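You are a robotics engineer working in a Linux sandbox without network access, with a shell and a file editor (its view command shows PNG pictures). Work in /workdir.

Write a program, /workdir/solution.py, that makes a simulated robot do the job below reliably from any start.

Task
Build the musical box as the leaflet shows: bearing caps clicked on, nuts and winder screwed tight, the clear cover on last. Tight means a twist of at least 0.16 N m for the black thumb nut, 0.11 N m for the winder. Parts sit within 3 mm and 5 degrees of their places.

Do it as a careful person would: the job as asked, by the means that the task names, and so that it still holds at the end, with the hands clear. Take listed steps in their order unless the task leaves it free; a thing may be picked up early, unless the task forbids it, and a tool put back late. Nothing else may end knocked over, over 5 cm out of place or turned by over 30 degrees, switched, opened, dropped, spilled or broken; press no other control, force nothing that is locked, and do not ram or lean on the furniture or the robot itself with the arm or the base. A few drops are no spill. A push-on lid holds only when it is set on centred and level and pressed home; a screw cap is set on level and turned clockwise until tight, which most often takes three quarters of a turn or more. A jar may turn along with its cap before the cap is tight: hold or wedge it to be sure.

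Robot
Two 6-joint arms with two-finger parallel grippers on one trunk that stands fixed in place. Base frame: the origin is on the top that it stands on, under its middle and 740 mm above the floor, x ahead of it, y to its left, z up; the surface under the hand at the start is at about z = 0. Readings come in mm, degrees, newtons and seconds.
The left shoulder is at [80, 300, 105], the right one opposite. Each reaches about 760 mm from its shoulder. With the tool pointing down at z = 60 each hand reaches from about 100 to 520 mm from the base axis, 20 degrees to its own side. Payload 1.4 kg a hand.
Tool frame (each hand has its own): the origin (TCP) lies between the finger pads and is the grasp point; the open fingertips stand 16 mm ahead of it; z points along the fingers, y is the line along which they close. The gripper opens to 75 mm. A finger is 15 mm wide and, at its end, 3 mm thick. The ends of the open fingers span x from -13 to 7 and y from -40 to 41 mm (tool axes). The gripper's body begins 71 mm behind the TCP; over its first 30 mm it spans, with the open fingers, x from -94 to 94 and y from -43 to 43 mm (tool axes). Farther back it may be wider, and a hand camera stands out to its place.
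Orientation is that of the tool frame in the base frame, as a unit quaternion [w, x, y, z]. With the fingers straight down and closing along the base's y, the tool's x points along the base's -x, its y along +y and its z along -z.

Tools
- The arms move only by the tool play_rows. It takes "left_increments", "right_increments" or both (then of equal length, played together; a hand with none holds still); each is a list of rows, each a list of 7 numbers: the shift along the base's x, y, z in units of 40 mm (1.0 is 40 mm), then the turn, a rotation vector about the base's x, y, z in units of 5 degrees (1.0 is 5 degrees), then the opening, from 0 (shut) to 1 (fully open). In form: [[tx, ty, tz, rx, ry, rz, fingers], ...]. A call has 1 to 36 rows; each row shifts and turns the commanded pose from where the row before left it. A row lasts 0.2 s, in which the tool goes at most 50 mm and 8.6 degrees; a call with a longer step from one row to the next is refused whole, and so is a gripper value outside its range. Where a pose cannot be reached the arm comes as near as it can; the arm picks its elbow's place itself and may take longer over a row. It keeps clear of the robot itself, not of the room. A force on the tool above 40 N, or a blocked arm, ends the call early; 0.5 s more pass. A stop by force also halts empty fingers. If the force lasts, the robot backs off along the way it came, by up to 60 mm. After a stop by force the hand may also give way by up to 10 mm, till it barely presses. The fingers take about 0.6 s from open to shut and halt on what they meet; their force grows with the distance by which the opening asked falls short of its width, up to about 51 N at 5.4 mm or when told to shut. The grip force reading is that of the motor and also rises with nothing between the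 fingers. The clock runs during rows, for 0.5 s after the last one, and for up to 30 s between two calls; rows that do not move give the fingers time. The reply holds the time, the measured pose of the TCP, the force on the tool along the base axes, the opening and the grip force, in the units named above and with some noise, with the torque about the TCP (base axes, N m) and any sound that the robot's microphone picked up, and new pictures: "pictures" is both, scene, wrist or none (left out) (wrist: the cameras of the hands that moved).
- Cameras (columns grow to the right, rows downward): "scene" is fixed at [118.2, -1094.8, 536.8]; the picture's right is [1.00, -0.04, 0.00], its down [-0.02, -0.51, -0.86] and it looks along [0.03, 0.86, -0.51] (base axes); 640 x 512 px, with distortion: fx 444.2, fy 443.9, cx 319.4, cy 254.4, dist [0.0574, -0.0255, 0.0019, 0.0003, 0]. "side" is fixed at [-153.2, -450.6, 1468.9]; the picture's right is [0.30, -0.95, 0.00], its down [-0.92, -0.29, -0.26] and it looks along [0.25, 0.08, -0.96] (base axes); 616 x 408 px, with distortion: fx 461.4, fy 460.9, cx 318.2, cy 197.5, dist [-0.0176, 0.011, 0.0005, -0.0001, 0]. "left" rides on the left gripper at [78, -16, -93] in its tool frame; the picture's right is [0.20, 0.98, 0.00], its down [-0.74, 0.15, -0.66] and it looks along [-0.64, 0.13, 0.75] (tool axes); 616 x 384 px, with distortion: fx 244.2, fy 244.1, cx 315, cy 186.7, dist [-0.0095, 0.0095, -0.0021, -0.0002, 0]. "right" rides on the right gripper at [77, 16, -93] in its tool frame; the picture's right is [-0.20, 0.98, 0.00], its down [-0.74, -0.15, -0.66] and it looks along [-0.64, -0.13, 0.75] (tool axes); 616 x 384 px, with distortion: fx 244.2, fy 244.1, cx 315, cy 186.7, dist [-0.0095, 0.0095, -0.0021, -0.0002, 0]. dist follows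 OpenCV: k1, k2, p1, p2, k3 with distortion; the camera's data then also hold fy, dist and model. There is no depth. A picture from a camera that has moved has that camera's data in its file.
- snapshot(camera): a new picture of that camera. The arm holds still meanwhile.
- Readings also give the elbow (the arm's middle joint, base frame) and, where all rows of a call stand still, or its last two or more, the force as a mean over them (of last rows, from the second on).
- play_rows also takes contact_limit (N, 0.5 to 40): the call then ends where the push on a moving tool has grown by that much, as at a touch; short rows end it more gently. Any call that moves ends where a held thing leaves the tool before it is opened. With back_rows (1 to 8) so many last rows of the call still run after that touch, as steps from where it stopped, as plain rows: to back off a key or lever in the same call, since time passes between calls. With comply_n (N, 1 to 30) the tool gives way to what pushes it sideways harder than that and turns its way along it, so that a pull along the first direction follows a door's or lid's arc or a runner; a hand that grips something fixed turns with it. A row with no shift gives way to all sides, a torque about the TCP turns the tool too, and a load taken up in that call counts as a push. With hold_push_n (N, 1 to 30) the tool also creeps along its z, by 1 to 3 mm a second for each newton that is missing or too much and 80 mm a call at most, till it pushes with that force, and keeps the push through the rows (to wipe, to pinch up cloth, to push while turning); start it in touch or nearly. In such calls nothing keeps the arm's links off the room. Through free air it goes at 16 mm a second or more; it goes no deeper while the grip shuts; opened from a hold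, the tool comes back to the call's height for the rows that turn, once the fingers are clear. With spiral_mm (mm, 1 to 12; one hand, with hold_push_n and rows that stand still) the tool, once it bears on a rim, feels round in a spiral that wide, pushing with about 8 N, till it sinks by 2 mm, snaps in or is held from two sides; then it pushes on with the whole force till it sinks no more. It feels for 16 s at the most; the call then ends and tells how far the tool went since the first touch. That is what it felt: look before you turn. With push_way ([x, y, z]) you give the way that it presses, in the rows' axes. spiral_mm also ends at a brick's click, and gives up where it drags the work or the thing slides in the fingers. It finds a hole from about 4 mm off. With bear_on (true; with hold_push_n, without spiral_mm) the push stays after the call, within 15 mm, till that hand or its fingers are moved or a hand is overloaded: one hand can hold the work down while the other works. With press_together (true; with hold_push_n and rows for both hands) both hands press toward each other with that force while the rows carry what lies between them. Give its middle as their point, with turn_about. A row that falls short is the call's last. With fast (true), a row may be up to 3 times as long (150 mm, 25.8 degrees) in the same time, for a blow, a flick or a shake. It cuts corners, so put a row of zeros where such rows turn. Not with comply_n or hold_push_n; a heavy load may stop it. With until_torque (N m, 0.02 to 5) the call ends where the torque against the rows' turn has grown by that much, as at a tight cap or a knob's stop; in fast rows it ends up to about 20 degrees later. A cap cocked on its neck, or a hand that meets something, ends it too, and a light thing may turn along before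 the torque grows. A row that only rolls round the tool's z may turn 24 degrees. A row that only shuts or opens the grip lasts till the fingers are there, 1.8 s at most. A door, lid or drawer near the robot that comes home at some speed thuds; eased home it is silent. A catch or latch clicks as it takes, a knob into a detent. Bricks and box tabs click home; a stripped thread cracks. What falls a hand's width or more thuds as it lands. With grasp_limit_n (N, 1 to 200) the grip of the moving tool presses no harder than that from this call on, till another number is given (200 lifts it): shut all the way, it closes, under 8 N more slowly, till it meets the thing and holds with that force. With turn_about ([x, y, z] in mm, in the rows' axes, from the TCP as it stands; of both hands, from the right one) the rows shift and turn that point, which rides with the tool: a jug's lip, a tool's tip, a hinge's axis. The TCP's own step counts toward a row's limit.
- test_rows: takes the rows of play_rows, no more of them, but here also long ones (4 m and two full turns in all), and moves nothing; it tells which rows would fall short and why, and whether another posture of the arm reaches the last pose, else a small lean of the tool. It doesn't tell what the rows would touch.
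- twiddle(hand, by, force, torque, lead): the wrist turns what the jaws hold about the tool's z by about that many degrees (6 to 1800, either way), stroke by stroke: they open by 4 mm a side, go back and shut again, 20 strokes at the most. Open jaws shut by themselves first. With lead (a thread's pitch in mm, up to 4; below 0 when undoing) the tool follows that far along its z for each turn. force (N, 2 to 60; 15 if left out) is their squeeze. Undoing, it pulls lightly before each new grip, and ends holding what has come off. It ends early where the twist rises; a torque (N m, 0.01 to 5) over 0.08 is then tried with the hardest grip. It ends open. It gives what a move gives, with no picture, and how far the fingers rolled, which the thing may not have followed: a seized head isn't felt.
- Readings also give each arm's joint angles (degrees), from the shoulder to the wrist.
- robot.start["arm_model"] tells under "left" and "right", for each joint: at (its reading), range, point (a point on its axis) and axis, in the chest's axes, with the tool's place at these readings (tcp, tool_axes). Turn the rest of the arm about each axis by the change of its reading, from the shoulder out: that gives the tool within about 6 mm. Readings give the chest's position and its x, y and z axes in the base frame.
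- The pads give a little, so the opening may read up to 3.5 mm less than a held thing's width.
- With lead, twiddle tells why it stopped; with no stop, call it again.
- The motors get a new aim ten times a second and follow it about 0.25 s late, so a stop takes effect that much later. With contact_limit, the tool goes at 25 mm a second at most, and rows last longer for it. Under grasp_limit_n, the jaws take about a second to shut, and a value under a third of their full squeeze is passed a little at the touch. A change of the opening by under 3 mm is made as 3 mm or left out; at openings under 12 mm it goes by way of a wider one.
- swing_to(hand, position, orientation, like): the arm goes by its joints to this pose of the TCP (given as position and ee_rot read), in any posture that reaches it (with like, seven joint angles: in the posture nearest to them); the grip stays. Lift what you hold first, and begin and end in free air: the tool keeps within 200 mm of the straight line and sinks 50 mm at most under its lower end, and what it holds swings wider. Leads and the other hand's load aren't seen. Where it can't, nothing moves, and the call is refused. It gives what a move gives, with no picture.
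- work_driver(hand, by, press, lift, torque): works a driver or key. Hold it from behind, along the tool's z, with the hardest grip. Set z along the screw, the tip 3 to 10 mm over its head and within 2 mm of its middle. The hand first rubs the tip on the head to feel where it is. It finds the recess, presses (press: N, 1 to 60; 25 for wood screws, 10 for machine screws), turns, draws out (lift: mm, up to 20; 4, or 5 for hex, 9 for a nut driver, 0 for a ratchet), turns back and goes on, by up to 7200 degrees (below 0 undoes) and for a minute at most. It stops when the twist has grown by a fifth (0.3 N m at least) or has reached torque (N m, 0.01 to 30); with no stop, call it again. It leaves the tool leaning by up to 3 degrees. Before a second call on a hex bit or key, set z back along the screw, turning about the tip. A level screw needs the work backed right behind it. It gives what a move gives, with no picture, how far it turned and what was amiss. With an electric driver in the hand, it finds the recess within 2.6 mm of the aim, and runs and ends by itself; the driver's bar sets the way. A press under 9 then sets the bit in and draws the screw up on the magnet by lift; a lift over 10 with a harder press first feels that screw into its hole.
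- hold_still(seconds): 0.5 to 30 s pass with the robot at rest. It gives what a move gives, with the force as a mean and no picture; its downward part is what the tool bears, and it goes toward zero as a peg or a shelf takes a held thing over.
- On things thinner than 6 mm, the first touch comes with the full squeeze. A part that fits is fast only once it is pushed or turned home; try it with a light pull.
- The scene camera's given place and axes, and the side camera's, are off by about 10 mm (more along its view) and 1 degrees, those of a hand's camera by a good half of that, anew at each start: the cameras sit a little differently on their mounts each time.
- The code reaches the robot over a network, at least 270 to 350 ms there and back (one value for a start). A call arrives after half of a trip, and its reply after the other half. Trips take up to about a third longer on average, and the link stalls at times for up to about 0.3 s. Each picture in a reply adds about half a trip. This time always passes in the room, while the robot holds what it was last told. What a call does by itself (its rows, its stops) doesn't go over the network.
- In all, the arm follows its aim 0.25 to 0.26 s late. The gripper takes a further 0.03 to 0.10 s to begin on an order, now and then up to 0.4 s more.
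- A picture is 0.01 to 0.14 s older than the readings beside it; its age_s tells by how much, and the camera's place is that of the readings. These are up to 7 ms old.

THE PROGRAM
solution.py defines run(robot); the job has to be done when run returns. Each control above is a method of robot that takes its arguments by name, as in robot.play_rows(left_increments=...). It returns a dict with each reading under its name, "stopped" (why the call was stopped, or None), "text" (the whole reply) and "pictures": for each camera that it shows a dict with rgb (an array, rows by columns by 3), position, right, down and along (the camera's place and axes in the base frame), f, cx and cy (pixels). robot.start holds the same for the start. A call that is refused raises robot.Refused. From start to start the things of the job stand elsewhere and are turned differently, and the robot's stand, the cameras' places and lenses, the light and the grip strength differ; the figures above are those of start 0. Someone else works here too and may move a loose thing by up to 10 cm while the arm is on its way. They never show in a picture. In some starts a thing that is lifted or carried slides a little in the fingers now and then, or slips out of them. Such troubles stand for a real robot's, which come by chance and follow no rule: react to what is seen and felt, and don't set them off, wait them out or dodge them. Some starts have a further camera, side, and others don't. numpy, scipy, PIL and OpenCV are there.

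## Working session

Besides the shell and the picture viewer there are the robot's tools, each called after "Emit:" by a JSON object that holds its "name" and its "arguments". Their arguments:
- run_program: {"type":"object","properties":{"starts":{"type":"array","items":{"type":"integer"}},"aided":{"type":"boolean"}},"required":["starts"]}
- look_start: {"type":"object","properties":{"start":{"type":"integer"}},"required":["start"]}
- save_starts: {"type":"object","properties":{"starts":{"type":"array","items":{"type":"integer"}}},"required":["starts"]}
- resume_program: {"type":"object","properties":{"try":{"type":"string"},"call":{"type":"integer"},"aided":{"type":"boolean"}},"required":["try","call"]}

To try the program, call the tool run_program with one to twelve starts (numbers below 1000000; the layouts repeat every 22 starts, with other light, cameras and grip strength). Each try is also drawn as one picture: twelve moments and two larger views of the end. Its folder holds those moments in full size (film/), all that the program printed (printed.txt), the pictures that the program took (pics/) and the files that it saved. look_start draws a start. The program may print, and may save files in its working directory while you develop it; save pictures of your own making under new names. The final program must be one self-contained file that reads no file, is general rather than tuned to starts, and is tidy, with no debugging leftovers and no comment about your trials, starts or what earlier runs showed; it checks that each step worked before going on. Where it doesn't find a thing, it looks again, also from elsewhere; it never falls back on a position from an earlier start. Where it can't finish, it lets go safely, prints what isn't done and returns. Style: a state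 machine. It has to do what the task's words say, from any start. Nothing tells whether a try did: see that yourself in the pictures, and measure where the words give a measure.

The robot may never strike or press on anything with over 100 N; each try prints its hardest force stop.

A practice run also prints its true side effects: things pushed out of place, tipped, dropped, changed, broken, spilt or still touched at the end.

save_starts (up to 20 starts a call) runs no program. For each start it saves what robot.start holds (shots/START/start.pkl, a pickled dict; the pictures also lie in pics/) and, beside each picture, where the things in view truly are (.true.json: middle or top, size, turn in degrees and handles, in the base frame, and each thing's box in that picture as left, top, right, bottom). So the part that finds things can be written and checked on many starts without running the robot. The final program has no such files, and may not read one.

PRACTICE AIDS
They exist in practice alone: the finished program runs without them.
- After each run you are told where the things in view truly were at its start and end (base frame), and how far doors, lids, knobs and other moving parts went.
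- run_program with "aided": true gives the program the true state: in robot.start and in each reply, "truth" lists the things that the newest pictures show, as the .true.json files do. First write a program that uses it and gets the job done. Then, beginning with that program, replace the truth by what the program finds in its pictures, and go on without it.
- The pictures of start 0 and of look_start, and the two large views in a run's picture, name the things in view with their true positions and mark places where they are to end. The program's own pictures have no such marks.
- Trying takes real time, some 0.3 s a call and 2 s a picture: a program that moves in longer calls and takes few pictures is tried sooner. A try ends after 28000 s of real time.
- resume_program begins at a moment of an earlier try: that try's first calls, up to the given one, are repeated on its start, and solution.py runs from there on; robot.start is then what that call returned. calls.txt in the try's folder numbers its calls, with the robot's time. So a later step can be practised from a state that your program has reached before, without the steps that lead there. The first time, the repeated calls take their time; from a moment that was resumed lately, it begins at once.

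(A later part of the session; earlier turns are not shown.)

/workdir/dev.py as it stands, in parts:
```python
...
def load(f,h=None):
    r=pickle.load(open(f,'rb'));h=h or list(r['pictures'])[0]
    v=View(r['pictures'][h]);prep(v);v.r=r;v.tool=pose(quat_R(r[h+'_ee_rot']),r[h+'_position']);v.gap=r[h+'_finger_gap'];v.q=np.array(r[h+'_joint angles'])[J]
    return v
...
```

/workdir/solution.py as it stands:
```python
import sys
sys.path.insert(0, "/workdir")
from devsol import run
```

```bash
cd /workdir; grep -E "^(range|yaw|step|\[)" runs/014_start19/log.txt | cut -c1-130; grep -E "STOP|sound|crack" runs/014_start19/log.txt | cut -c1-500 | head; sed -n 6,14p runs/014_start19/log.txt | cut -c1-220
```

```text
range -75.94537638847942 160.05462361152058
yaw -75.63718691238753 z 68.06026199804931 [-1.02  0.89 68.03] [([238.0, -133.0, 74.0], 14.0, 0, [67.0, 80.0])]
yaw -75.23512799660179 z 67.5047167511968 [-0.86  0.02 67.08] [([238.0, -133.0, 73.0], 135.0, 0, [67.0, 80.0])]
yaw -75.81122536682125 z 66.94781127444237 [-1.12  0.37 66.65] [([238.0, -133.0, 73.0], -99.0, 0, [66.0, 79.0])]
yaw -74.98654414961396 z 66.39285296167303 [-0.76 -0.05 65.73] [([239.0, -133.0, 72.0], 37.0, 0, [66.0, 79.0])]
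yaw -75.39617350250887 z 65.83692746848713 [-0.52  0.01 65.87] [([239.0, -133.0, 72.0], 172.0, 0, [65.0, 78.0])]
yaw -74.6637290516451 z 65.28273135803244 [-0.88  0.69 64.93] [([239.0, -133.0, 71.0], -53.0, 0, [65.0, 78.0])]
yaw -75.22774227643839 z 64.72720354968587 [-0.74  0.94 64.74] [([239.0, -132.0, 71.0], 81.0, 0, [64.0, 77.0])]
yaw -75.54753410562941 z 64.17092067729816 [-0.39 -0.26 63.77] [([239.0, -132.0, 70.0], -143.0, 0, [64.0, 77.0])]
yaw -75.63460192991471 z 63.6144322281031 [-0.33  0.59 63.41] [([239.0, -132.0, 70.0], -9.0, 0, [63.0, 76.0])]
yaw 71.3047739235026 z 63.40488397189528 [ 0.07  1.21 63.15] [([239.0, -133.0, 69.0], -93.0, 0, [63.0, 76.0])]
[([238.0, -133.0, 69.0], -93.0, 0, [63.0, 76.0])]
step 0 129.0957193568376 0.03 [([238.0, -133.0, 69.0], -94.0, 0, [63.0, 76.0])]
step 1 127.70951930519637 0.08 [([238.0, -133.0, 69.0], -95.0, 0, [63.0, 76.0])]
step 2 125.09961076413177 0.05 [([238.0, -133.0, 69.0], -97.0, 0, [63.0, 76.0])]
step 3 123.7179636156847 0.05 [([238.0, -133.0, 69.0], -99.0, 0, [63.0, 76.0])]
step 4 122.12178373714163 0.03 [([238.0, -133.0, 69.0], -100.0, 0, [63.0, 76.0])]
step 5 119.6073347052648 0.09 [([238.0, -133.0, 69.0], -103.0, 0, [63.0, 76.0])]
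step 6 118.01536555087796 0.05 [([238.0, -133.0, 69.0], -104.0, 0, [63.0, 76.0])]
step 7 115.8592170973491 0.05 [([238.0, -133.0, 69.0], -106.0, 0, [63.0, 76.0])]
step 8 114.26610804634045 0.08 [([238.0, -133.0, 69.0], -108.0, 0, [63.0, 76.0])]
step 9 111.79212258468154 0.11 [([238.0, -133.0, 69.0], -110.0, 0, [63.0, 76.0])]
step 10 110.2338915676381 0.1 [([238.0, -133.0, 69.0], -111.0, 0, [63.0, 76.0])]
step 11 107.84614968833705 0.07 [([238.0, -133.0, 69.0], -113.0, 0, [63.0, 76.0])]
step 12 106.28542957323924 0.14 [([238.0, -133.0, 69.0], -115.0, 0, [63.0, 76.0])]
step 13 103.92689255232017 0.12 [([238.0, -133.0, 69.0], -117.0, 0, [63.0, 76.0])]
step 14 102.04423299342422 0.15 [([238.0, -133.0, 69.0], -118.0, 0, [63.0, 76.0])]
step 15 100.25155705549155 0.19 [([238.0, -133.0, 69.0], -120.0, 0, [63.0, 76.0])]
step 16 98.14528510501214 0.13 [([238.0, -133.0, 69.0], -121.0, 0, [63.0, 76.0])]
step 17 96.35360662028144 0.34 [([238.0, -133.0, 69.0], -123.0, 0, [63.0, 76.0])]
step 18 94.16333925934765 0.28 [([238.0, -133.0, 69.0], -123.0, 0, [63.0, 76.0])]
step 19 92.1333487560956 0.12 [([238.0, -133.0, 69.0], -124.0, 0, [63.0, 76.0])]
step 20 89.54953527024259 0.07 [([238.0, -133.0, 69.0], -124.0, 0, [63.0, 76.0])]
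step 21 87.11408832638338 0.05 [([238.0, -133.0, 69.0], -124.0, 0, [63.0, 76.0])]
step 22 84.92757736043586 -0.01 [([238.0, -133.0, 69.0], -124.0, 0, [63.0, 76.0])]
step 23 82.48734766662521 -0.12 [([238.0, -133.0, 69.0], -124.0, 0, [63.0, 76.0])]
step 24 80.9531059205512 -0.04 [([238.0, -133.0, 69.0], -124.0, 0, [63.0, 76.0])]
step 25 79.8053436543389 0.13 [([238.0, -133.0, 69.0], -124.0, 0, [63.0, 76.0])]
step 26 78.26700254560622 0.18 [([238.0, -133.0, 69.0], -124.0, 0, [63.0, 76.0])]
step 27 76.38668374645965 0.21 [([238.0, -133.0, 69.0], -126.0, 0, [63.0, 76.0])]
step 28 74.42063537146454 0.29 [([238.0, -133.0, 69.0], -127.0, 0, [63.0, 76.0])]
step 29 72.47300392629136 0.33 [([238.0, -133.0, 69.0], -129.0, 0, [63.0, 76.0])]
#78 t251 r  n33 [   0.5   -0.4    0.1   -6.4   -4.1 -235.8] {'until_torque': 0.08, 'pictures': 'wrist'} -> p [242.2, -135.4, 80.4] F [-0.7, -0.2, 0.9] M [0.06, -0.11, -0.03] gap 21.1 55.7 STOP stopped in row 13 (right hand): the torque grew by the amount asked; t 
back [-0.45  0.38 67.67]
#45 t112 r  n1 [0. 0. 0. 0. 0. 0.]  -> p [239.9, -137.9, 83.3] F [-0.6, -0.5, 0.1] M [0.03, -0.02, -0.01] gap 21.7 55.3  
#46 t122 r  n33 [   1.1   -0.5    0.    -6.1   -4.4 -235.4] {'until_torque': 0.08} -> p [240.2, -138.3, 82.9] F [1.8, -0.8, 1.3] M [-0.05, 0.15, 0.02] gap 21.4 54.9  
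yaw -75.23512799660179 z 67.5047167511968 [-0.86  0.02 67.08] [([238.0, -133.0, 73.0], 135.0, 0, [67.0, 80.0])]
#47 t123 r  n1 [0. 0. 0. 0. 0. 0.]  -> p [240.1, -139.1, 82.8] F [-0.9, -1.3, -0.1] M [-0.02, -0.05, 0.02] gap 34.3 0.0  
#48 t126 r  n12 [  0.4   1.2   0.5   6.3   4.3 235.6] {'fast': True} -> p [242.1, -135.9, 83.6] F [0.3, 0.4, -0.3] M [-0.03, -0.02, 0.0] gap 34.3 0.1  
back [ 1.66  2.06 67.91]
#49 t128 r  n1 [0. 0. 0. 0. 0. 0.]  -> p [241.1, -138.3, 83.7] F [-0.3, -0.5, 0.9] M [-0.01, -0.08, -0.01] gap 20.6 55.0  
#50 t138 r  n33 [  -0.1   -0.1   -1.    -5.6   -4.1 -235.9] {'until_torque': 0.08} -> p [240.0, -137.9, 82.5] F [0.5, -0.9, 3.2] M [-0.01, 0.09, 0.04] gap 20.4 55.0  
```

```bash
cd /workdir; grep -E "^#" runs/014_start19/log.txt | tail -34 | sed "s/{'pictures': 'wrist'}//" | cut -c1-170; grep -E "^#7[0-9]" runs/014_start19/log.txt | grep until | cut -c1-700 | tail -1; python3 - <<'E'
import pickle
r=pickle.load(open('/workdir/runs/014_start19/rec/0078.pkl','rb'));print(r[2]['text'])
E
```

```text
#79 t252 r  n1 [0. 0. 0. 0. 0. 0.]  -> p [242.4, -135.3, 80.4] F [-0.3, 0.3, -0.2] M [-0.01, 0.02, -0.03] gap 34.1 0.0  
#80 t254 r  n4 [-1.4 -1.9 -0.6  1.2  1.5 58.6] {'fast': True} -> p [241.3, -137.4, 79.6] F [1.0, 0.7, 0.0] M [0.05, 0.03, -0.01] gap 34.1 0.1  
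#81 t255 r  n1 [0. 0. 0. 0. 0. 0.]  -> p [241.4, -137.3, 79.7] F [-0.9, -0.3, 0.4] M [-0.01, 0.0, 0.0] gap 22.1 55.4  
#82 t256 r  n1 [0. 0. 0. 0. 0. 0.]  -> p [241.4, -137.3, 79.7] F [1.1, 1.0, 0.0] M [0.02, -0.01, 0.01] gap 22.1 54.4  
#83 t258 r  n4 [ 0.   0.   0.  -0.1  0.  -2. ]  -> p [241.6, -137.5, 79.8] F [0.8, -0.5, -1.0] M [0.02, -0.01, 0.03] gap 22.1 55.2  
#84 t259 r  n4 [ 0.   0.   0.  -0.1  0.  -2. ]  -> p [241.7, -137.7, 79.8] F [2.0, 0.6, -0.4] M [-0.29, 0.24, 0.08] gap 22.1 54.7  
#85 t261 r  n4 [ 0.   0.   0.  -0.1  0.  -2. ]  -> p [242.0, -138.3, 80.0] F [-0.8, 0.3, 1.3] M [-0.05, -0.06, 0.05] gap 22.1 55.0  
#86 t263 r  n4 [ 0.   0.   0.  -0.1  0.  -2. ]  -> p [241.8, -138.0, 80.0] F [0.7, 0.6, -0.7] M [-0.16, 0.2, 0.05] gap 22.1 54.3  
#87 t264 r  n4 [ 0.   0.   0.  -0.1  0.  -2. ]  -> p [241.8, -138.0, 80.0] F [2.1, 0.4, -0.2] M [-0.24, 0.32, 0.03] gap 22.1 54.9  
#88 t266 r  n4 [ 0.   0.   0.  -0.1  0.  -2. ]  -> p [241.6, -137.7, 80.1] F [0.6, 0.3, 0.3] M [-0.14, 0.27, 0.09] gap 22.0 55.4  
#89 t268 r  n4 [ 0.   0.   0.  -0.1  0.  -2. ]  -> p [242.0, -138.2, 80.2] F [0.4, 1.5, 0.0] M [-0.2, 0.24, 0.05] gap 22.0 54.9  
#90 t269 r  n4 [ 0.   0.   0.  -0.1  0.  -2. ]  -> p [241.6, -137.7, 80.2] F [1.5, -0.7, -0.7] M [-0.08, 0.16, 0.05] gap 22.0 55.0  
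#91 t271 r  n4 [ 0.   0.   0.  -0.1  0.  -2. ]  -> p [241.9, -138.2, 80.2] F [1.8, 1.2, -0.2] M [-0.12, 0.38, 0.08] gap 22.0 54.6  
#92 t273 r  n4 [ 0.   0.   0.  -0.1  0.  -2. ]  -> p [242.0, -138.1, 80.2] F [-0.2, 1.3, 0.8] M [-0.06, -0.06, 0.11] gap 22.0 54.8  
#93 t274 r  n4 [ 0.   0.   0.  -0.1  0.  -2. ]  -> p [242.0, -138.2, 80.3] F [0.9, 1.1, -0.6] M [-0.16, 0.36, 0.1] gap 22.0 55.0  
#94 t276 r  n4 [ 0.   0.   0.  -0.1  0.  -2. ]  -> p [241.9, -137.9, 80.4] F [1.0, -0.7, -0.2] M [-0.03, 0.05, 0.07] gap 22.0 54.9  
#95 t278 r  n4 [ 0.   0.   0.  -0.1 -0.  -2. ]  -> p [242.0, -137.9, 80.3] F [1.3, -0.5, 1.2] M [-0.14, 0.21, 0.14] gap 22.0 54.5  
#96 t280 r  n4 [ 0.   0.   0.  -0.1 -0.  -2. ]  -> p [241.9, -137.8, 80.4] F [1.1, -0.7, 0.5] M [-0.08, 0.21, 0.12] gap 22.0 54.7  
#97 t281 r  n4 [ 0.   0.   0.  -0.1  0.  -2. ]  -> p [242.0, -137.9, 80.2] F [0.1, -1.0, 2.7] M [-0.05, 0.11, 0.15] gap 22.0 55.5  
#98 t283 r  n4 [ 0.   0.   0.  -0.1  0.  -2. ]  -> p [242.0, -137.9, 80.4] F [-0.2, -0.6, -0.3] M [-0.09, 0.16, 0.19] gap 22.0 55.0  
#99 t284 r  n4 [ 0.   0.   0.  -0.1  0.  -2. ]  -> p [242.0, -138.0, 80.4] F [0.4, -1.1, 0.2] M [-0.04, 0.09, 0.13] gap 22.0 55.3  
#100 t286 r  n4 [ 0.   0.   0.  -0.1  0.  -2. ]  -> p [242.1, -138.0, 80.3] F [-0.7, 0.4, 2.9] M [0.04, 0.04, 0.34] gap 22.0 55.1  
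#101 t288 r  n4 [ 0.   0.   0.  -0.1 -0.  -2. ]  -> p [242.3, -137.9, 80.2] F [2.1, 1.5, 5.2] M [-0.08, 0.13, 0.28] gap 21.8 55.1  
#102 t290 r  n4 [ 0.   0.   0.  -0.1  0.  -2. ]  -> p [242.1, -137.9, 80.0] F [1.3, 0.2, 2.5] M [0.04, 0.1, 0.12] gap 21.8 54.8  
#103 t291 r  n4 [ 0.   0.   0.  -0.1  0.  -2. ]  -> p [242.1, -137.9, 80.2] F [-0.6, 0.2, 0.2] M [-0.08, -0.04, 0.07] gap 21.6 55.5  
#104 t293 r  n4 [ 0.   0.   0.  -0.1  0.  -2. ]  -> p [241.9, -137.6, 80.1] F [-0.4, -1.0, 1.8] M [0.12, -0.16, 0.05] gap 21.4 54.8  
#105 t295 r  n4 [ 0.   0.   0.  -0.1  0.  -2. ]  -> p [242.0, -137.7, 80.2] F [-0.5, -0.9, -0.3] M [-0.08, -0.03, -0.01] gap 21.1 54.9  
#106 t296 r  n4 [ 0.   0.   0.  -0.1  0.  -2. ]  -> p [241.7, -137.0, 80.3] F [2.3, 1.6, 3.8] M [-0.12, 0.18, -0.12] gap 20.8 54.7  
#107 t298 r  n4 [ 0.   0.   0.  -0.1  0.  -2. ]  -> p [242.0, -137.3, 80.2] F [1.9, 1.9, 4.7] M [-0.1, 0.05, -0.04] gap 20.6 54.9  
#108 t300 r  n4 [ 0.   0.   0.  -0.1  0.  -2. ]  -> p [242.0, -137.3, 80.4] F [0.3, -0.2, 0.4] M [0.04, -0.04, 0.13] gap 20.6 54.9  
#109 t302 r  n4 [ 0.   0.   0.  -0.1  0.  -2. ]  -> p [242.1, -137.1, 80.2] F [-1.5, -0.1, 1.2] M [0.02, -0.27, 0.18] gap 20.5 54.9  
#110 t303 r  n4 [ 0.   0.   0.  -0.1  0.  -2. ]  -> p [242.2, -137.2, 80.4] F [0.3, 1.3, 1.9] M [-0.08, -0.14, 0.21] gap 20.5 54.9  
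#111 t305 r  n4 [ 0.   0.   0.  -0.1  0.  -2. ]  -> p [242.2, -137.1, 80.3] F [-1.6, 1.4, 2.0] M [-0.23, -0.19, 0.29] gap 20.5 55.0  
#112 t306 r  n4 [ 0.   0.   0.  -0.1  0.  -2. ]  -> p [242.3, -137.3, 80.2] F [-0.9, 1.6, 3.0] M [-0.17, -0.24, 0.33] gap 20.5 55.2  
#78 t251 r  n33 [   0.5   -0.4    0.1   -6.4   -4.1 -235.8] {'until_torque': 0.08, 'pictures': 'wrist'} -> p [242.2, -135.4, 80.4] F [-0.7, -0.2, 0.9] M [0.06, -0.11, -0.03] gap 21.1 55.7 STOP stopped in row 13 (right hand): the torque grew by the amount asked; t 
t: 250.6
left_position: [232.4, 400.6, 169.9]
left_ee_rot: [0.034, -0.26, 0.965, 0.01]
left_ft_force: [-1.1, -0.1, 0.5]
left_torque: [-0.01, 0.0, 0.0]
left_finger_gap: 75.0
left_grasp_force: 0.2
left_joint angles: [-30.2, -9.0, 0.0, 102.0, 82.9, 90.1, 0.0]
left_elbow: [41.8, 288.8, 366.1]
right_position: [242.2, -135.4, 80.4]
right_ee_rot: [-0.001, -0.583, 0.813, 0.006]
right_ft_force: [-0.7, -0.2, 0.9]
right_torque: [0.06, -0.11, -0.03]
right_finger_gap: 21.1
right_grasp_force: 55.7
right_joint angles: [46.0, 3.6, 0.0, 111.0, 65.4, 89.3, -25.3]
right_elbow: [85.1, -274.0, 369.0]
right joints allow a turn about the tool's z of: [150.0, -90.0]
chest position: [0.1, 0.0, 105.0]
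chest axes: [[1.0, 0.0, 0.0], [0.0, 1.0, 0.0], [0.0, 0.0, 1.0]]
stopped in row 13 (right hand): the torque grew by the amount asked; the commanded pose is now the measured one
```

```bash
cd /workdir; ls; wc -l src/*.py; cat mk.sh; cat src/a_geom.py src/b_shape.py
```

```text
__pycache__
ba2.py
ba_base.py
cal.py
cal2.py
cal3.py
dbg.py
dev.py
devhook.py
devsol.py
dump.py
dv.py
exp1.py
exp2.py
exp3.py
exp4.py
exp5.py
fing.py
fing2.py
fing3.py
fm.py
m2.py
mk.sh
mock.py
mont.py
old
parts.py
pics
runs
shots
solution.py
src
start0
t1.py
t10.py
t11.py
t12.py
t13.py
t14.py
t15.py
t16.py
t2.py
t3.py
t4.py
t5.py
t6.py
t7.py
t8b.py
t9.py
tplan.py
truth.py
v
  141 src/a_geom.py
   87 src/b_shape.py
  136 src/c_models.py
   17 src/cam.py
  205 src/d_vision.py
  185 src/e_belief.py
   34 src/edge.py
   33 src/exp0.py
   92 src/f_arm.py
  207 src/g_plan.py
   93 src/i_skills.py
   59 src/kin.py
   72 src/shape.py
 1361 total
#!/bin/sh
cat src/[a-y]_*.py "$@" > devsol.py
printf 'import sys\nsys.path.insert(0, "/workdir")\nfrom devsol import run\n' > solution.py
import math

import cv2
import numpy as np
from scipy.spatial import ConvexHull
from scipy.spatial.transform import Rotation

# ---------------------------------------------------------------- geometry (mm, degrees)

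X, Y, Z = np.eye(3)
DOWN = np.diag([-1.0, 1.0, -1.0])


def spin(vector):
    return Rotation.from_rotvec(np.asarray(vector, float), degrees=True).as_matrix()


def spin_of(R):
    return Rotation.from_matrix(R).as_rotvec(degrees=True)


def about(axis, angle):
    c, s = math.cos(math.radians(angle)), math.sin(math.radians(angle))
    i, j = (axis + 1) % 3, (axis + 2) % 3
    R = np.eye(3)
    R[i, i], R[i, j], R[j, i], R[j, j] = c, -s, s, c
    return R


def pose(R=None, p=(0, 0, 0)):
    T = np.eye(4)
    T[:3, 3] = p
    if R is not None:
        T[:3, :3] = R
    return T


def shift(x=0.0, y=0.0, z=0.0):
    return pose(None, (x, y, z))


def flat(x, y, z, yaw):
    return pose(about(2, yaw), (x, y, z))


def turn(axis, angle):
    return pose(about(axis, angle))


def inv(T):
    return pose(T[:3, :3].T, -T[:3, :3].T @ T[:3, 3])


def apply(T, points):
    return np.asarray(points, float) @ T[:3, :3].T + T[:3, 3]


def lowest(T, points):
    points = apply(T, points)
    return points[np.argmin(points[:, 2])]


def twist(six):
    return pose(spin(six[3:]), six[:3])


def twist_of(T):
    return np.r_[T[:3, 3], spin_of(T[:3, :3])]


def adjoint(T):
    """Carries a small twist from the frame T into the frame that T is given in."""
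    A = np.zeros((6, 6))
    A[:3, :3] = A[3:, 3:] = T[:3, :3]
    A[:3, 3:] = np.cross(T[:3, 3], T[:3, :3].T).T * math.pi / 180
    return A


def bearing(v):
    return math.degrees(math.atan2(v[1], v[0]))


def wrap(angle):
    return (angle + 180) % 360 - 180


def angle_between(a, b):
    return math.degrees(math.atan2(np.linalg.norm(np.cross(a, b)), np.dot(a, b)))


def facing(yaw, pitch=0.0):
    """Tool axes: camera behind when looking along yaw, fingers leaning forward by pitch."""
    return about(2, yaw) @ about(1, -pitch) @ DOWN


# ---------------------------------------------------------------- kinematics

JOINT_RANGE = np.array([[-148, 173], [-88, 118], [2, 175], [-88, 88], [2, 178], [-118, 118]], float)
COLUMN = np.array([60.0, -300.0, 105.0])
SHOULDER, UPPER_ARM, FOREARM, WRIST, HAND = 20.0, 264.0, (-60.0, 0.0, 245.0), 74.0, (-44.0, 0.0, -166.0)


def mirrored(T, side):
    """The left arm (side -1) is the mirror image of the right one (side 1)."""
    m = np.array([1.0, side, 1.0, 1.0])
    return T * np.outer(m, m)


def links(q, side):
    """The frames behind the six joints, and the tool's."""
    steps = [pose(about(2, q[0]), COLUMN), pose(about(1, q[1]), (SHOULDER, 0, 0)), pose(about(1, q[2]), (0, 0, UPPER_ARM)),
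             pose(about(1, q[3] - 180), FOREARM), pose(about(0, 90 - q[4]), (0, 0, -WRIST)), pose(about(2, -q[5])),
             pose(DOWN, HAND)]
    frames, T = [], np.eye(4)
    for step in steps:
        T = T @ step
        frames.append(mirrored(T, side))
    return frames


def joints_for(T, side):
    """The joint angles that put the tool at T (one pose or an array of them); NaN where it is out of reach."""
    T = mirrored(T, side)
    x, y, z = np.moveaxis(T[..., :3, :] @ (HAND[0], 0, HAND[2], 1) - COLUMN, -1, 0)
    q0 = np.arctan2(y, x)
    cos, sin = np.cos(q0)[..., None], np.sin(q0)[..., None]
    out, across = cos * T[..., 0, :] + sin * T[..., 1, :], cos * T[..., 1, :] - sin * T[..., 0, :]
    swing, roll = np.arcsin(np.clip(across[..., 2], -1, 1)), np.arctan2(across[..., 0], across[..., 1])
    pitch = np.arctan2(out[..., 2], -T[..., 2, 2])
    r, h = np.hypot(x, y) - SHOULDER - WRIST * np.sin(pitch), z + WRIST * np.cos(pitch)
    forearm = math.hypot(FOREARM[0], FOREARM[2])
    c = (r * r + h * h - UPPER_ARM ** 2 - forearm ** 2) / (2 * UPPER_ARM * forearm)
    bend = np.where(np.abs(c) < 1, np.arccos(np.clip(c, -1, 1)), np.nan)
    q1 = math.pi / 2 - np.arctan2(h, r) - np.arctan2(forearm * np.sin(bend), UPPER_ARM + forearm * c)
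    q2 = bend + math.atan2(-FOREARM[0], FOREARM[2])
    return wrap(np.degrees(np.stack([q0, q1, q2, math.pi - q1 - q2 - pitch, math.pi / 2 - swing, roll], -1)))


def leeway(q):
    """Degrees that the joints have left to their nearest limit."""
    return np.nan_to_num(np.minimum(q - JOINT_RANGE[:, 0], JOINT_RANGE[:, 1] - q).min(-1), nan=-99.0)


# ---------------------------------------------------------------- solid models

def box(x0, x1, y0, y1, z0, z1):
    return np.array([[x, y, z] for x in (x0, x1) for y in (y0, y1) for z in (z0, z1)], float)


def slab(half_x, half_y, z0, z1):
    return box(-half_x, half_x, -half_y, half_y, z0, z1)


def lathe(profile, x=0.0, y=0.0):
    """Corners of a convex body turned about z; profile holds (radius, z) pairs."""
    a = np.arange(24) * math.pi / 12
    return np.vstack([np.c_[x + 1.004 * r * np.cos(a), y + 1.004 * r * np.sin(a), 0 * a + z] for r, z in profile])


def rod(radius, z0, z1, x=0.0, y=0.0):
    return lathe([(radius, z0), (radius, z1)], x, y)


def prism(outline, y0, y1):
    """Corners of an outline in the x-z plane, drawn out along y."""
    return np.array([[x, y, z] for x, z in outline for y in (y0, y1)], float)


class Shape:
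    """A union of convex solids, each with a colour, and points strewn along its edges.

    holes are (x, y, z, radius) of round openings in faces that look up."""

    def __init__(self, solids, holes=(), step=1.5):
        self.solids = [np.asarray(corners, float) for _, corners in solids]
        self.colours = [colour for colour, _ in solids]
        planes, self.first, edges = [], [], []
        for k, v in enumerate(self.solids):
            hull = ConvexHull(v)
            eq = hull.equations
            self.first.append(len(planes))
            planes += list(eq[np.unique(np.round(eq, 4) + 0.0, axis=0, return_index=True)[1]])
            for i, (corners, neighbours) in enumerate(zip(hull.simplices, hull.neighbors)):
                for c, j in enumerate(neighbours):
                    cos = eq[i, :3] @ eq[j, :3]
                    if j > i and cos < 0.99999:
                        edges.append((v[corners[c - 1]], v[corners[c - 2]], eq[i, :3], eq[j, :3], cos < 0.93, k))
        for k, (x, y, z, radius) in enumerate(holes):
            v = lathe([(radius, z)], x, y)[::2]
            edges += [(v[i - 1], v[i], Z, Z, True, len(solids) + k) for i in range(len(v))]
        rows = []
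        for a, b, n1, n2, crease, k in edges:
            length = np.linalg.norm(b - a)
            count = max(1, round(length / max(step, length / 30)))
            weight = min(1.0, length / count / step)
            rows += [np.r_[a + (b - a) * (i + 0.5) / count, (b - a) / length, n1, n2, crease, weight, k] for i in range(count)]
        rows = np.array(rows)
        self.points, self.tangents, self.normals = rows[:, 0:3], rows[:, 3:6], (rows[:, 6:9], rows[:, 9:12])
        self.crease, self.weights, self.owner = rows[:, 12] > 0, rows[:, 13], rows[:, 14].astype(int)
        self.colours = np.array(self.colours + [""] * len(holes))
        self.planes = np.array(planes, np.float32)
        self.corners = np.vstack(self.solids)
        self.centre = (self.corners.min(0) + self.corners.max(0)) / 2
        self.radius = float(np.linalg.norm(self.corners - self.centre, axis=1).max())
        probes = np.vstack([self.corners, self.points])
        self.probes = probes[np.unique(np.round(probes / 2.5), axis=0, return_index=True)[1]]

    def distance(self, points):
        """A lower bound of each point's distance from the shape, negative inside it."""
        d = np.float32(points) @ self.planes[:, :3].T + self.planes[:, 3]
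        return np.maximum.reduceat(d, self.first, axis=1).min(1)

    def hides(self, points, eye, slack):
        """Which of the points the shape, shrunk by slack, hides from the eye."""
        at_point = np.float32(points) @ self.planes[:, :3].T + (self.planes[:, 3] + np.float32(slack))
        change = at_point - (self.planes[:, :3] @ np.float32(eye) + self.planes[:, 3] + np.float32(slack))
        change[np.abs(change) < 1e-6] = 1e-6
        t = at_point / change
        enter = np.maximum.reduceat(np.where(change > 0, t, 0), self.first, axis=1)
        leave = np.minimum.reduceat(np.where(change > 0, 1, t), self.first, axis=1)
        return (np.maximum(enter, 0) < np.minimum(leave, 1)).any(1)

    def edges_from(self, eye):
        """The edge points that face the eye, and which of them lie on a solid's outline."""
        front = [((eye - self.points) * n).sum(1) > 0 for n in self.normals]
        outline = front[0] != front[1]
        index = np.nonzero(outline | (front[0] & self.crease))[0]
        return index, outline[index]
```

```bash
cd /workdir; cat src/c_models.py
```

```text
# ---------------------------------------------------------------- the gripper

FINGER = {"a": (7.2, -0.5, 13.6), "b": (7.3, 2.5, 14.7), "c": (-4.4, 0.1, 14.9), "d": (-17.2, 0.1, 0.8), "e": (-47.6, 2.2, -32.8),
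          "f": (6.7, 3.3, -55.0), "g": (7.3, 7.15, -12.4), "h": (7.1, 22.85, -49.8)}
FINGER_END = np.array([FINGER[k] for k in "abcdg"] + [(-4.4, 2.4, 14.9), (-17.2, 2.6, 0.8), (7.1, 0.6, -12.4), (-28, 0.9, -11.5)])
FINGER_ROOT = np.array([FINGER[k] for k in "efgh"] + [(7.1, 0.6, -12.4), (-28, 0.9, -11.5), (-28, 3, -11.5), (-50, 14, -50),
                                                      (8, 25, -62), (8, 3, -62), (-70, 3, -62), (-70, 18, -62)])
FINGER_SHAPES = {s: Shape([("", FINGER_END * (1, s, 1)), ("", FINGER_ROOT * (1, s, 1))], step=5) for s in (1, -1)}
PALM = Shape([("", np.vstack([box(-94, -60, -45, 45, -100, -47), box(-60, 17, -62, 62, -100, -61)]))], step=8)
CAMERA = Shape([("", prism([(17, -75), (17, -125), (76, -125), (107, -96), (93, -79)], -40, 40))], step=8)
PAD = np.array([1.0, 0.0, 10.0])


def fingertips(gap):
    return np.vstack([FINGER_END * (1, s, 1) + (0, s * gap / 2, 0) for s in (1, -1)])


def gripper_blockers(gap):
    """The parts of the gripper that hide things from its camera, placed in the tool's frame."""
    return [(FINGER_SHAPES[s], shift(y=s * gap / 2)) for s in (1, -1)] + [(PALM, np.eye(4))]


class FingerLines:
    """The fingers' outlines as their camera sees them when they are wide open."""

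    def __init__(self, gap):
        rows = []
        for s in (1, -1):
            for line in ("ab", "ac", "cd", "de", "bg", "gh"):
                a, b = (np.array(FINGER[k]) * (1, s, 1) + (0, s * gap / 2, 0) for k in line)
                length = np.linalg.norm(b - a)
                outward = (1, 0, 1) if line == "ab" else (0, s if line[0] in "bg" else -s, 0)
                count = max(3, int(length / 1.2))
                rows += [np.r_[a + (b - a) * (i + 0.8) / (count + 0.6), (b - a) / length, outward] for i in range(count)]
        rows = np.array(rows)
        self.points, self.tangents, self.normals = rows[:, :3], rows[:, 3:6], (rows[:, 6:], rows[:, 6:])
        self.weights, self.owner, self.colours = np.ones(len(rows)), np.zeros(len(rows), int), np.array([""])
        self.centre, self.radius = np.zeros(3), -10.0

    def edges_from(self, eye):
        return np.arange(len(self.points)), np.ones(len(self.points), bool)


# ---------------------------------------------------------------- the kit

def pin(radius, z0, z1, place, point):
    return "", lathe([(radius, z0), (radius, z1 - 1.5 * point), (radius - point, z1)], *place)


def axle(radius, x0, x1):
    return rod(radius, x0, x1)[:, [2, 0, 1]]


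PLATE_TOP, BLOCK_TOP, STUD_TOP, ARBOR_TOP, POST_TOP, SLOT = 33.9, 52.3, 73.0, 65.1, 64.0, 55.3
STUDS, POSTS = [(-36.25, 27.12), (-36.25, -37.27)], [(22.2, 61.93), (22.2, -68.09)]
ARBOR, BRAKE_PIN, WHEEL_PIN = (-24.25, 90.5), (-22.16, -92.75), (21.26, -92.8)

BASE = Shape([("walnut", slab(75, 130, 2.4, 21.6)),
              ("brass", np.vstack([slab(61.5, 117, 21.6, 29.5), slab(58.5, 114, 21.6, PLATE_TOP)])),
              ("", box(-48.4, -22.3, -55.2, 45.1, PLATE_TOP, BLOCK_TOP)),
              *[pin(2.5, BLOCK_TOP, STUD_TOP, stud, 1.2) for stud in STUDS], pin(3, PLATE_TOP, ARBOR_TOP, ARBOR, 1.2),
              ("", rod(5.1, PLATE_TOP, 35.9, *BRAKE_PIN)), pin(1.5, 35.9, 63.4, BRAKE_PIN, 0.8), pin(1.5, PLATE_TOP, 55.2, WHEEL_PIN, 0.8),
              *[("", box(x - 8.6, x + 8.6, y - 4, y + 4, PLATE_TOP, SLOT)) for x, y in POSTS],
              *[("", prism([(x + s * u, z) for u, z in ((3.5, SLOT), (8.6, SLOT), (8.6, POST_TOP), (6.85, POST_TOP), (3.5, 60.4))], y - 4, y + 4))
                for x, y in POSTS for s in (1, -1)]])
CYLINDER = Shape([("brass", axle(13.9, -53.9, 49.4)), ("thing", axle(17.1, 52.6, 58.7)), ("thing", axle(4.2, -60, -53.9)),
                  ("thing", axle(2.55, -69.8, -60)), ("thing", axle(2.55, 49.4, 69.8))])
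CAP = Shape([("thing", slab(13.5, 5, 12.1, 17.7)), ("thing", box(9.4, 13.5, -5, 5, 0, 12.1)), ("thing", box(-13.5, -9.4, -5, 5, 0, 12.1)),
             ("thing", rod(2.85, 17.7, 21.2))], step=1)
COMB = Shape([("thing", box(-26.8, -3.2, -50, 50, 0, 6)), ("thing", box(-3.2, 27.5, -49.5, 49.5, 0, 6))], [(-14.75, y, 6, 3.1) for y in (32.1, -32.1)])
BAR = Shape([("copper", slab(8.7, 46, 0, 4))], [(0, y, 4, 3.15) for y in (32.1, -32.1)])
NUT = Shape([("thing", rod(6, 0, 4.2)), ("thing", rod(11.7, 4.2, 12.8))], [(0, 0, 12.8, 2.6)], step=1)
BARREL = Shape([("thing", rod(20.7, 0, 3)), ("blue", rod(18.25, 3, 20.7))], [(0, 0, 20.7, 3.35)])
WING = [(0, 15), (7.8, 15), (15.3, 18.9), (15.8, 25.1), (13, 28.8), (9, 28.7), (0, 25.9)]
WINDER = Shape([("thing", rod(5.8, 0, 15))] + [("thing", prism([(s * x, z) for x, z in WING], -1.5, 1.5)) for s in (1, -1)], step=1)
BRAKE = Shape([("brass", rod(7.5, 0, 2.7)), ("brass", rod(4.5, 2.7, 24)), ("red", slab(15.8, 1.15, 11.3, 23.8))], [(0, 0, 24, 1.6)], step=1)
WHEEL = Shape([("thing", rod(16.3, 0, 3.2)), ("thing", rod(5.8, 3.2, 18))], [(0, 0, 18, 2.0)], step=1)
COVER = Shape([("", slab(65, 120, 0, 80)), ("", rod(6, 80, 88)), ("", rod(11, 88, 99))], step=3)


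def pinch(yaw, pitch, floor, x=0.0, y=0.0):
    """The tool with its pads over (x, y) and the lowest corner of its fingers at the height floor."""
    R = facing(yaw, pitch)
    return pose(R, (x - R[0] @ PAD, y - R[1] @ PAD, floor - (FINGER_END @ R[2]).min()))


class Grip:
    """A way to hold a part: the tool in the part's frame; fitting tells if the part may be set in its place like this."""

    def __init__(self, tool, width, cost=0.0, fitting=True):
        self.tool, self.width, self.cost, self.fitting, self.span = tool, width, cost, fitting, width


class Kind:
    """A kind of part. twins are the turns that leave it looking the same, rests the ways in which it lies on the table,
    each with the leans about its x at which it may be let go."""

    def __init__(self, shape, twins, rests, grips):
        self.shape, self.twins, self.rests, self.grips = shape, np.array(twins), rests, grips
        for grip in grips:
            near = apply(inv(grip.tool), shape.probes)
            near = near[(np.abs(near[:, 0]) < 12) & (near[:, 2] < 28)]
            grip.span = max(grip.width, 2 * np.abs(near[:, 1]).max()) if shape is not COVER else grip.width


def upright_grips(width, floor, yaws, pitches, fitting, place=(0, 0)):
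    return [Grip(pinch(yaw, pitch, floor, *place), width, abs(pitch) / 15, abs(pitch) <= fitting) for yaw in yaws for pitch in pitches]


def lying_grips(rest, width, y, pitches, fitting=()):
    """Grips across the part's x while it lies; pitches holds (yaw, pitch) pairs."""
    return [Grip(inv(rest) @ pinch(yaw, pitch, 1.5, 0, y), width, abs(pitch) / 20, (yaw, pitch) in fitting) for yaw, pitch in pitches]


ROUND, HALF = [turn(2, a) for a in range(0, 360, 15)], [turn(2, 0), turn(2, 180)]
STANDING, LEANS = [(np.eye(4), [0])], (0, 10, 20, 30)
CAP_LYING = shift(z=5) @ turn(0, 90) @ shift(z=-10.5)
WINDER_LYING = shift(z=5.8) @ turn(0, 106) @ shift(z=-14.5)
PLAIN = [(yaw, pitch) for yaw in (90, -90) for pitch in (0, 15, 28)]
KINDS = {
    "cylinder": Kind(CYLINDER, [turn(0, a) for a in range(0, 360, 10)], [(shift(z=15.2) @ turn(1, -1.7), [0])],
                     upright_grips(28, -10, (0, 180), (0, 10, 20), 20)),
    "cap": Kind(CAP, HALF, [(np.eye(4), [0, -8, 8, -16, 16]), (CAP_LYING, [0])],
                upright_grips(27, 7, (90,), (0,), 0, (0, 2.5)) + upright_grips(27, 5, (90,), (15, 28), 0)
                + lying_grips(CAP_LYING, 27, 1, PLAIN + [(90, 44), (-90, -28)])),
    "comb": Kind(COMB, [np.eye(4)], STANDING, upright_grips(54.3, 0.3, (90, -90), (0, 8), 8, (0.35, 0))),
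    "bar": Kind(BAR, HALF, STANDING, upright_grips(17.4, 0.3, (90,), (0, 8), 8)),
    "nut": Kind(NUT, ROUND, STANDING, upright_grips(23, 3, (0,), LEANS, 0)),
    "barrel": Kind(BARREL, ROUND, STANDING, upright_grips(36, 7, (0,), LEANS, 10)),
    "winder": Kind(WINDER, HALF, [(WINDER_LYING, [0])], lying_grips(WINDER_LYING, 11.6, 7, PLAIN + [(90, 44)], [(90, 44)])),
    "brake": Kind(BRAKE, HALF, STANDING, upright_grips(9, 9, (0,), LEANS, 10)),
    "wheel": Kind(WHEEL, ROUND, STANDING, upright_grips(11.6, 5.5, (0,), LEANS, 10)),
    "cover": Kind(COVER, HALF, STANDING, upright_grips(22, 85, range(0, 180, 15), LEANS, 30)),
}
```

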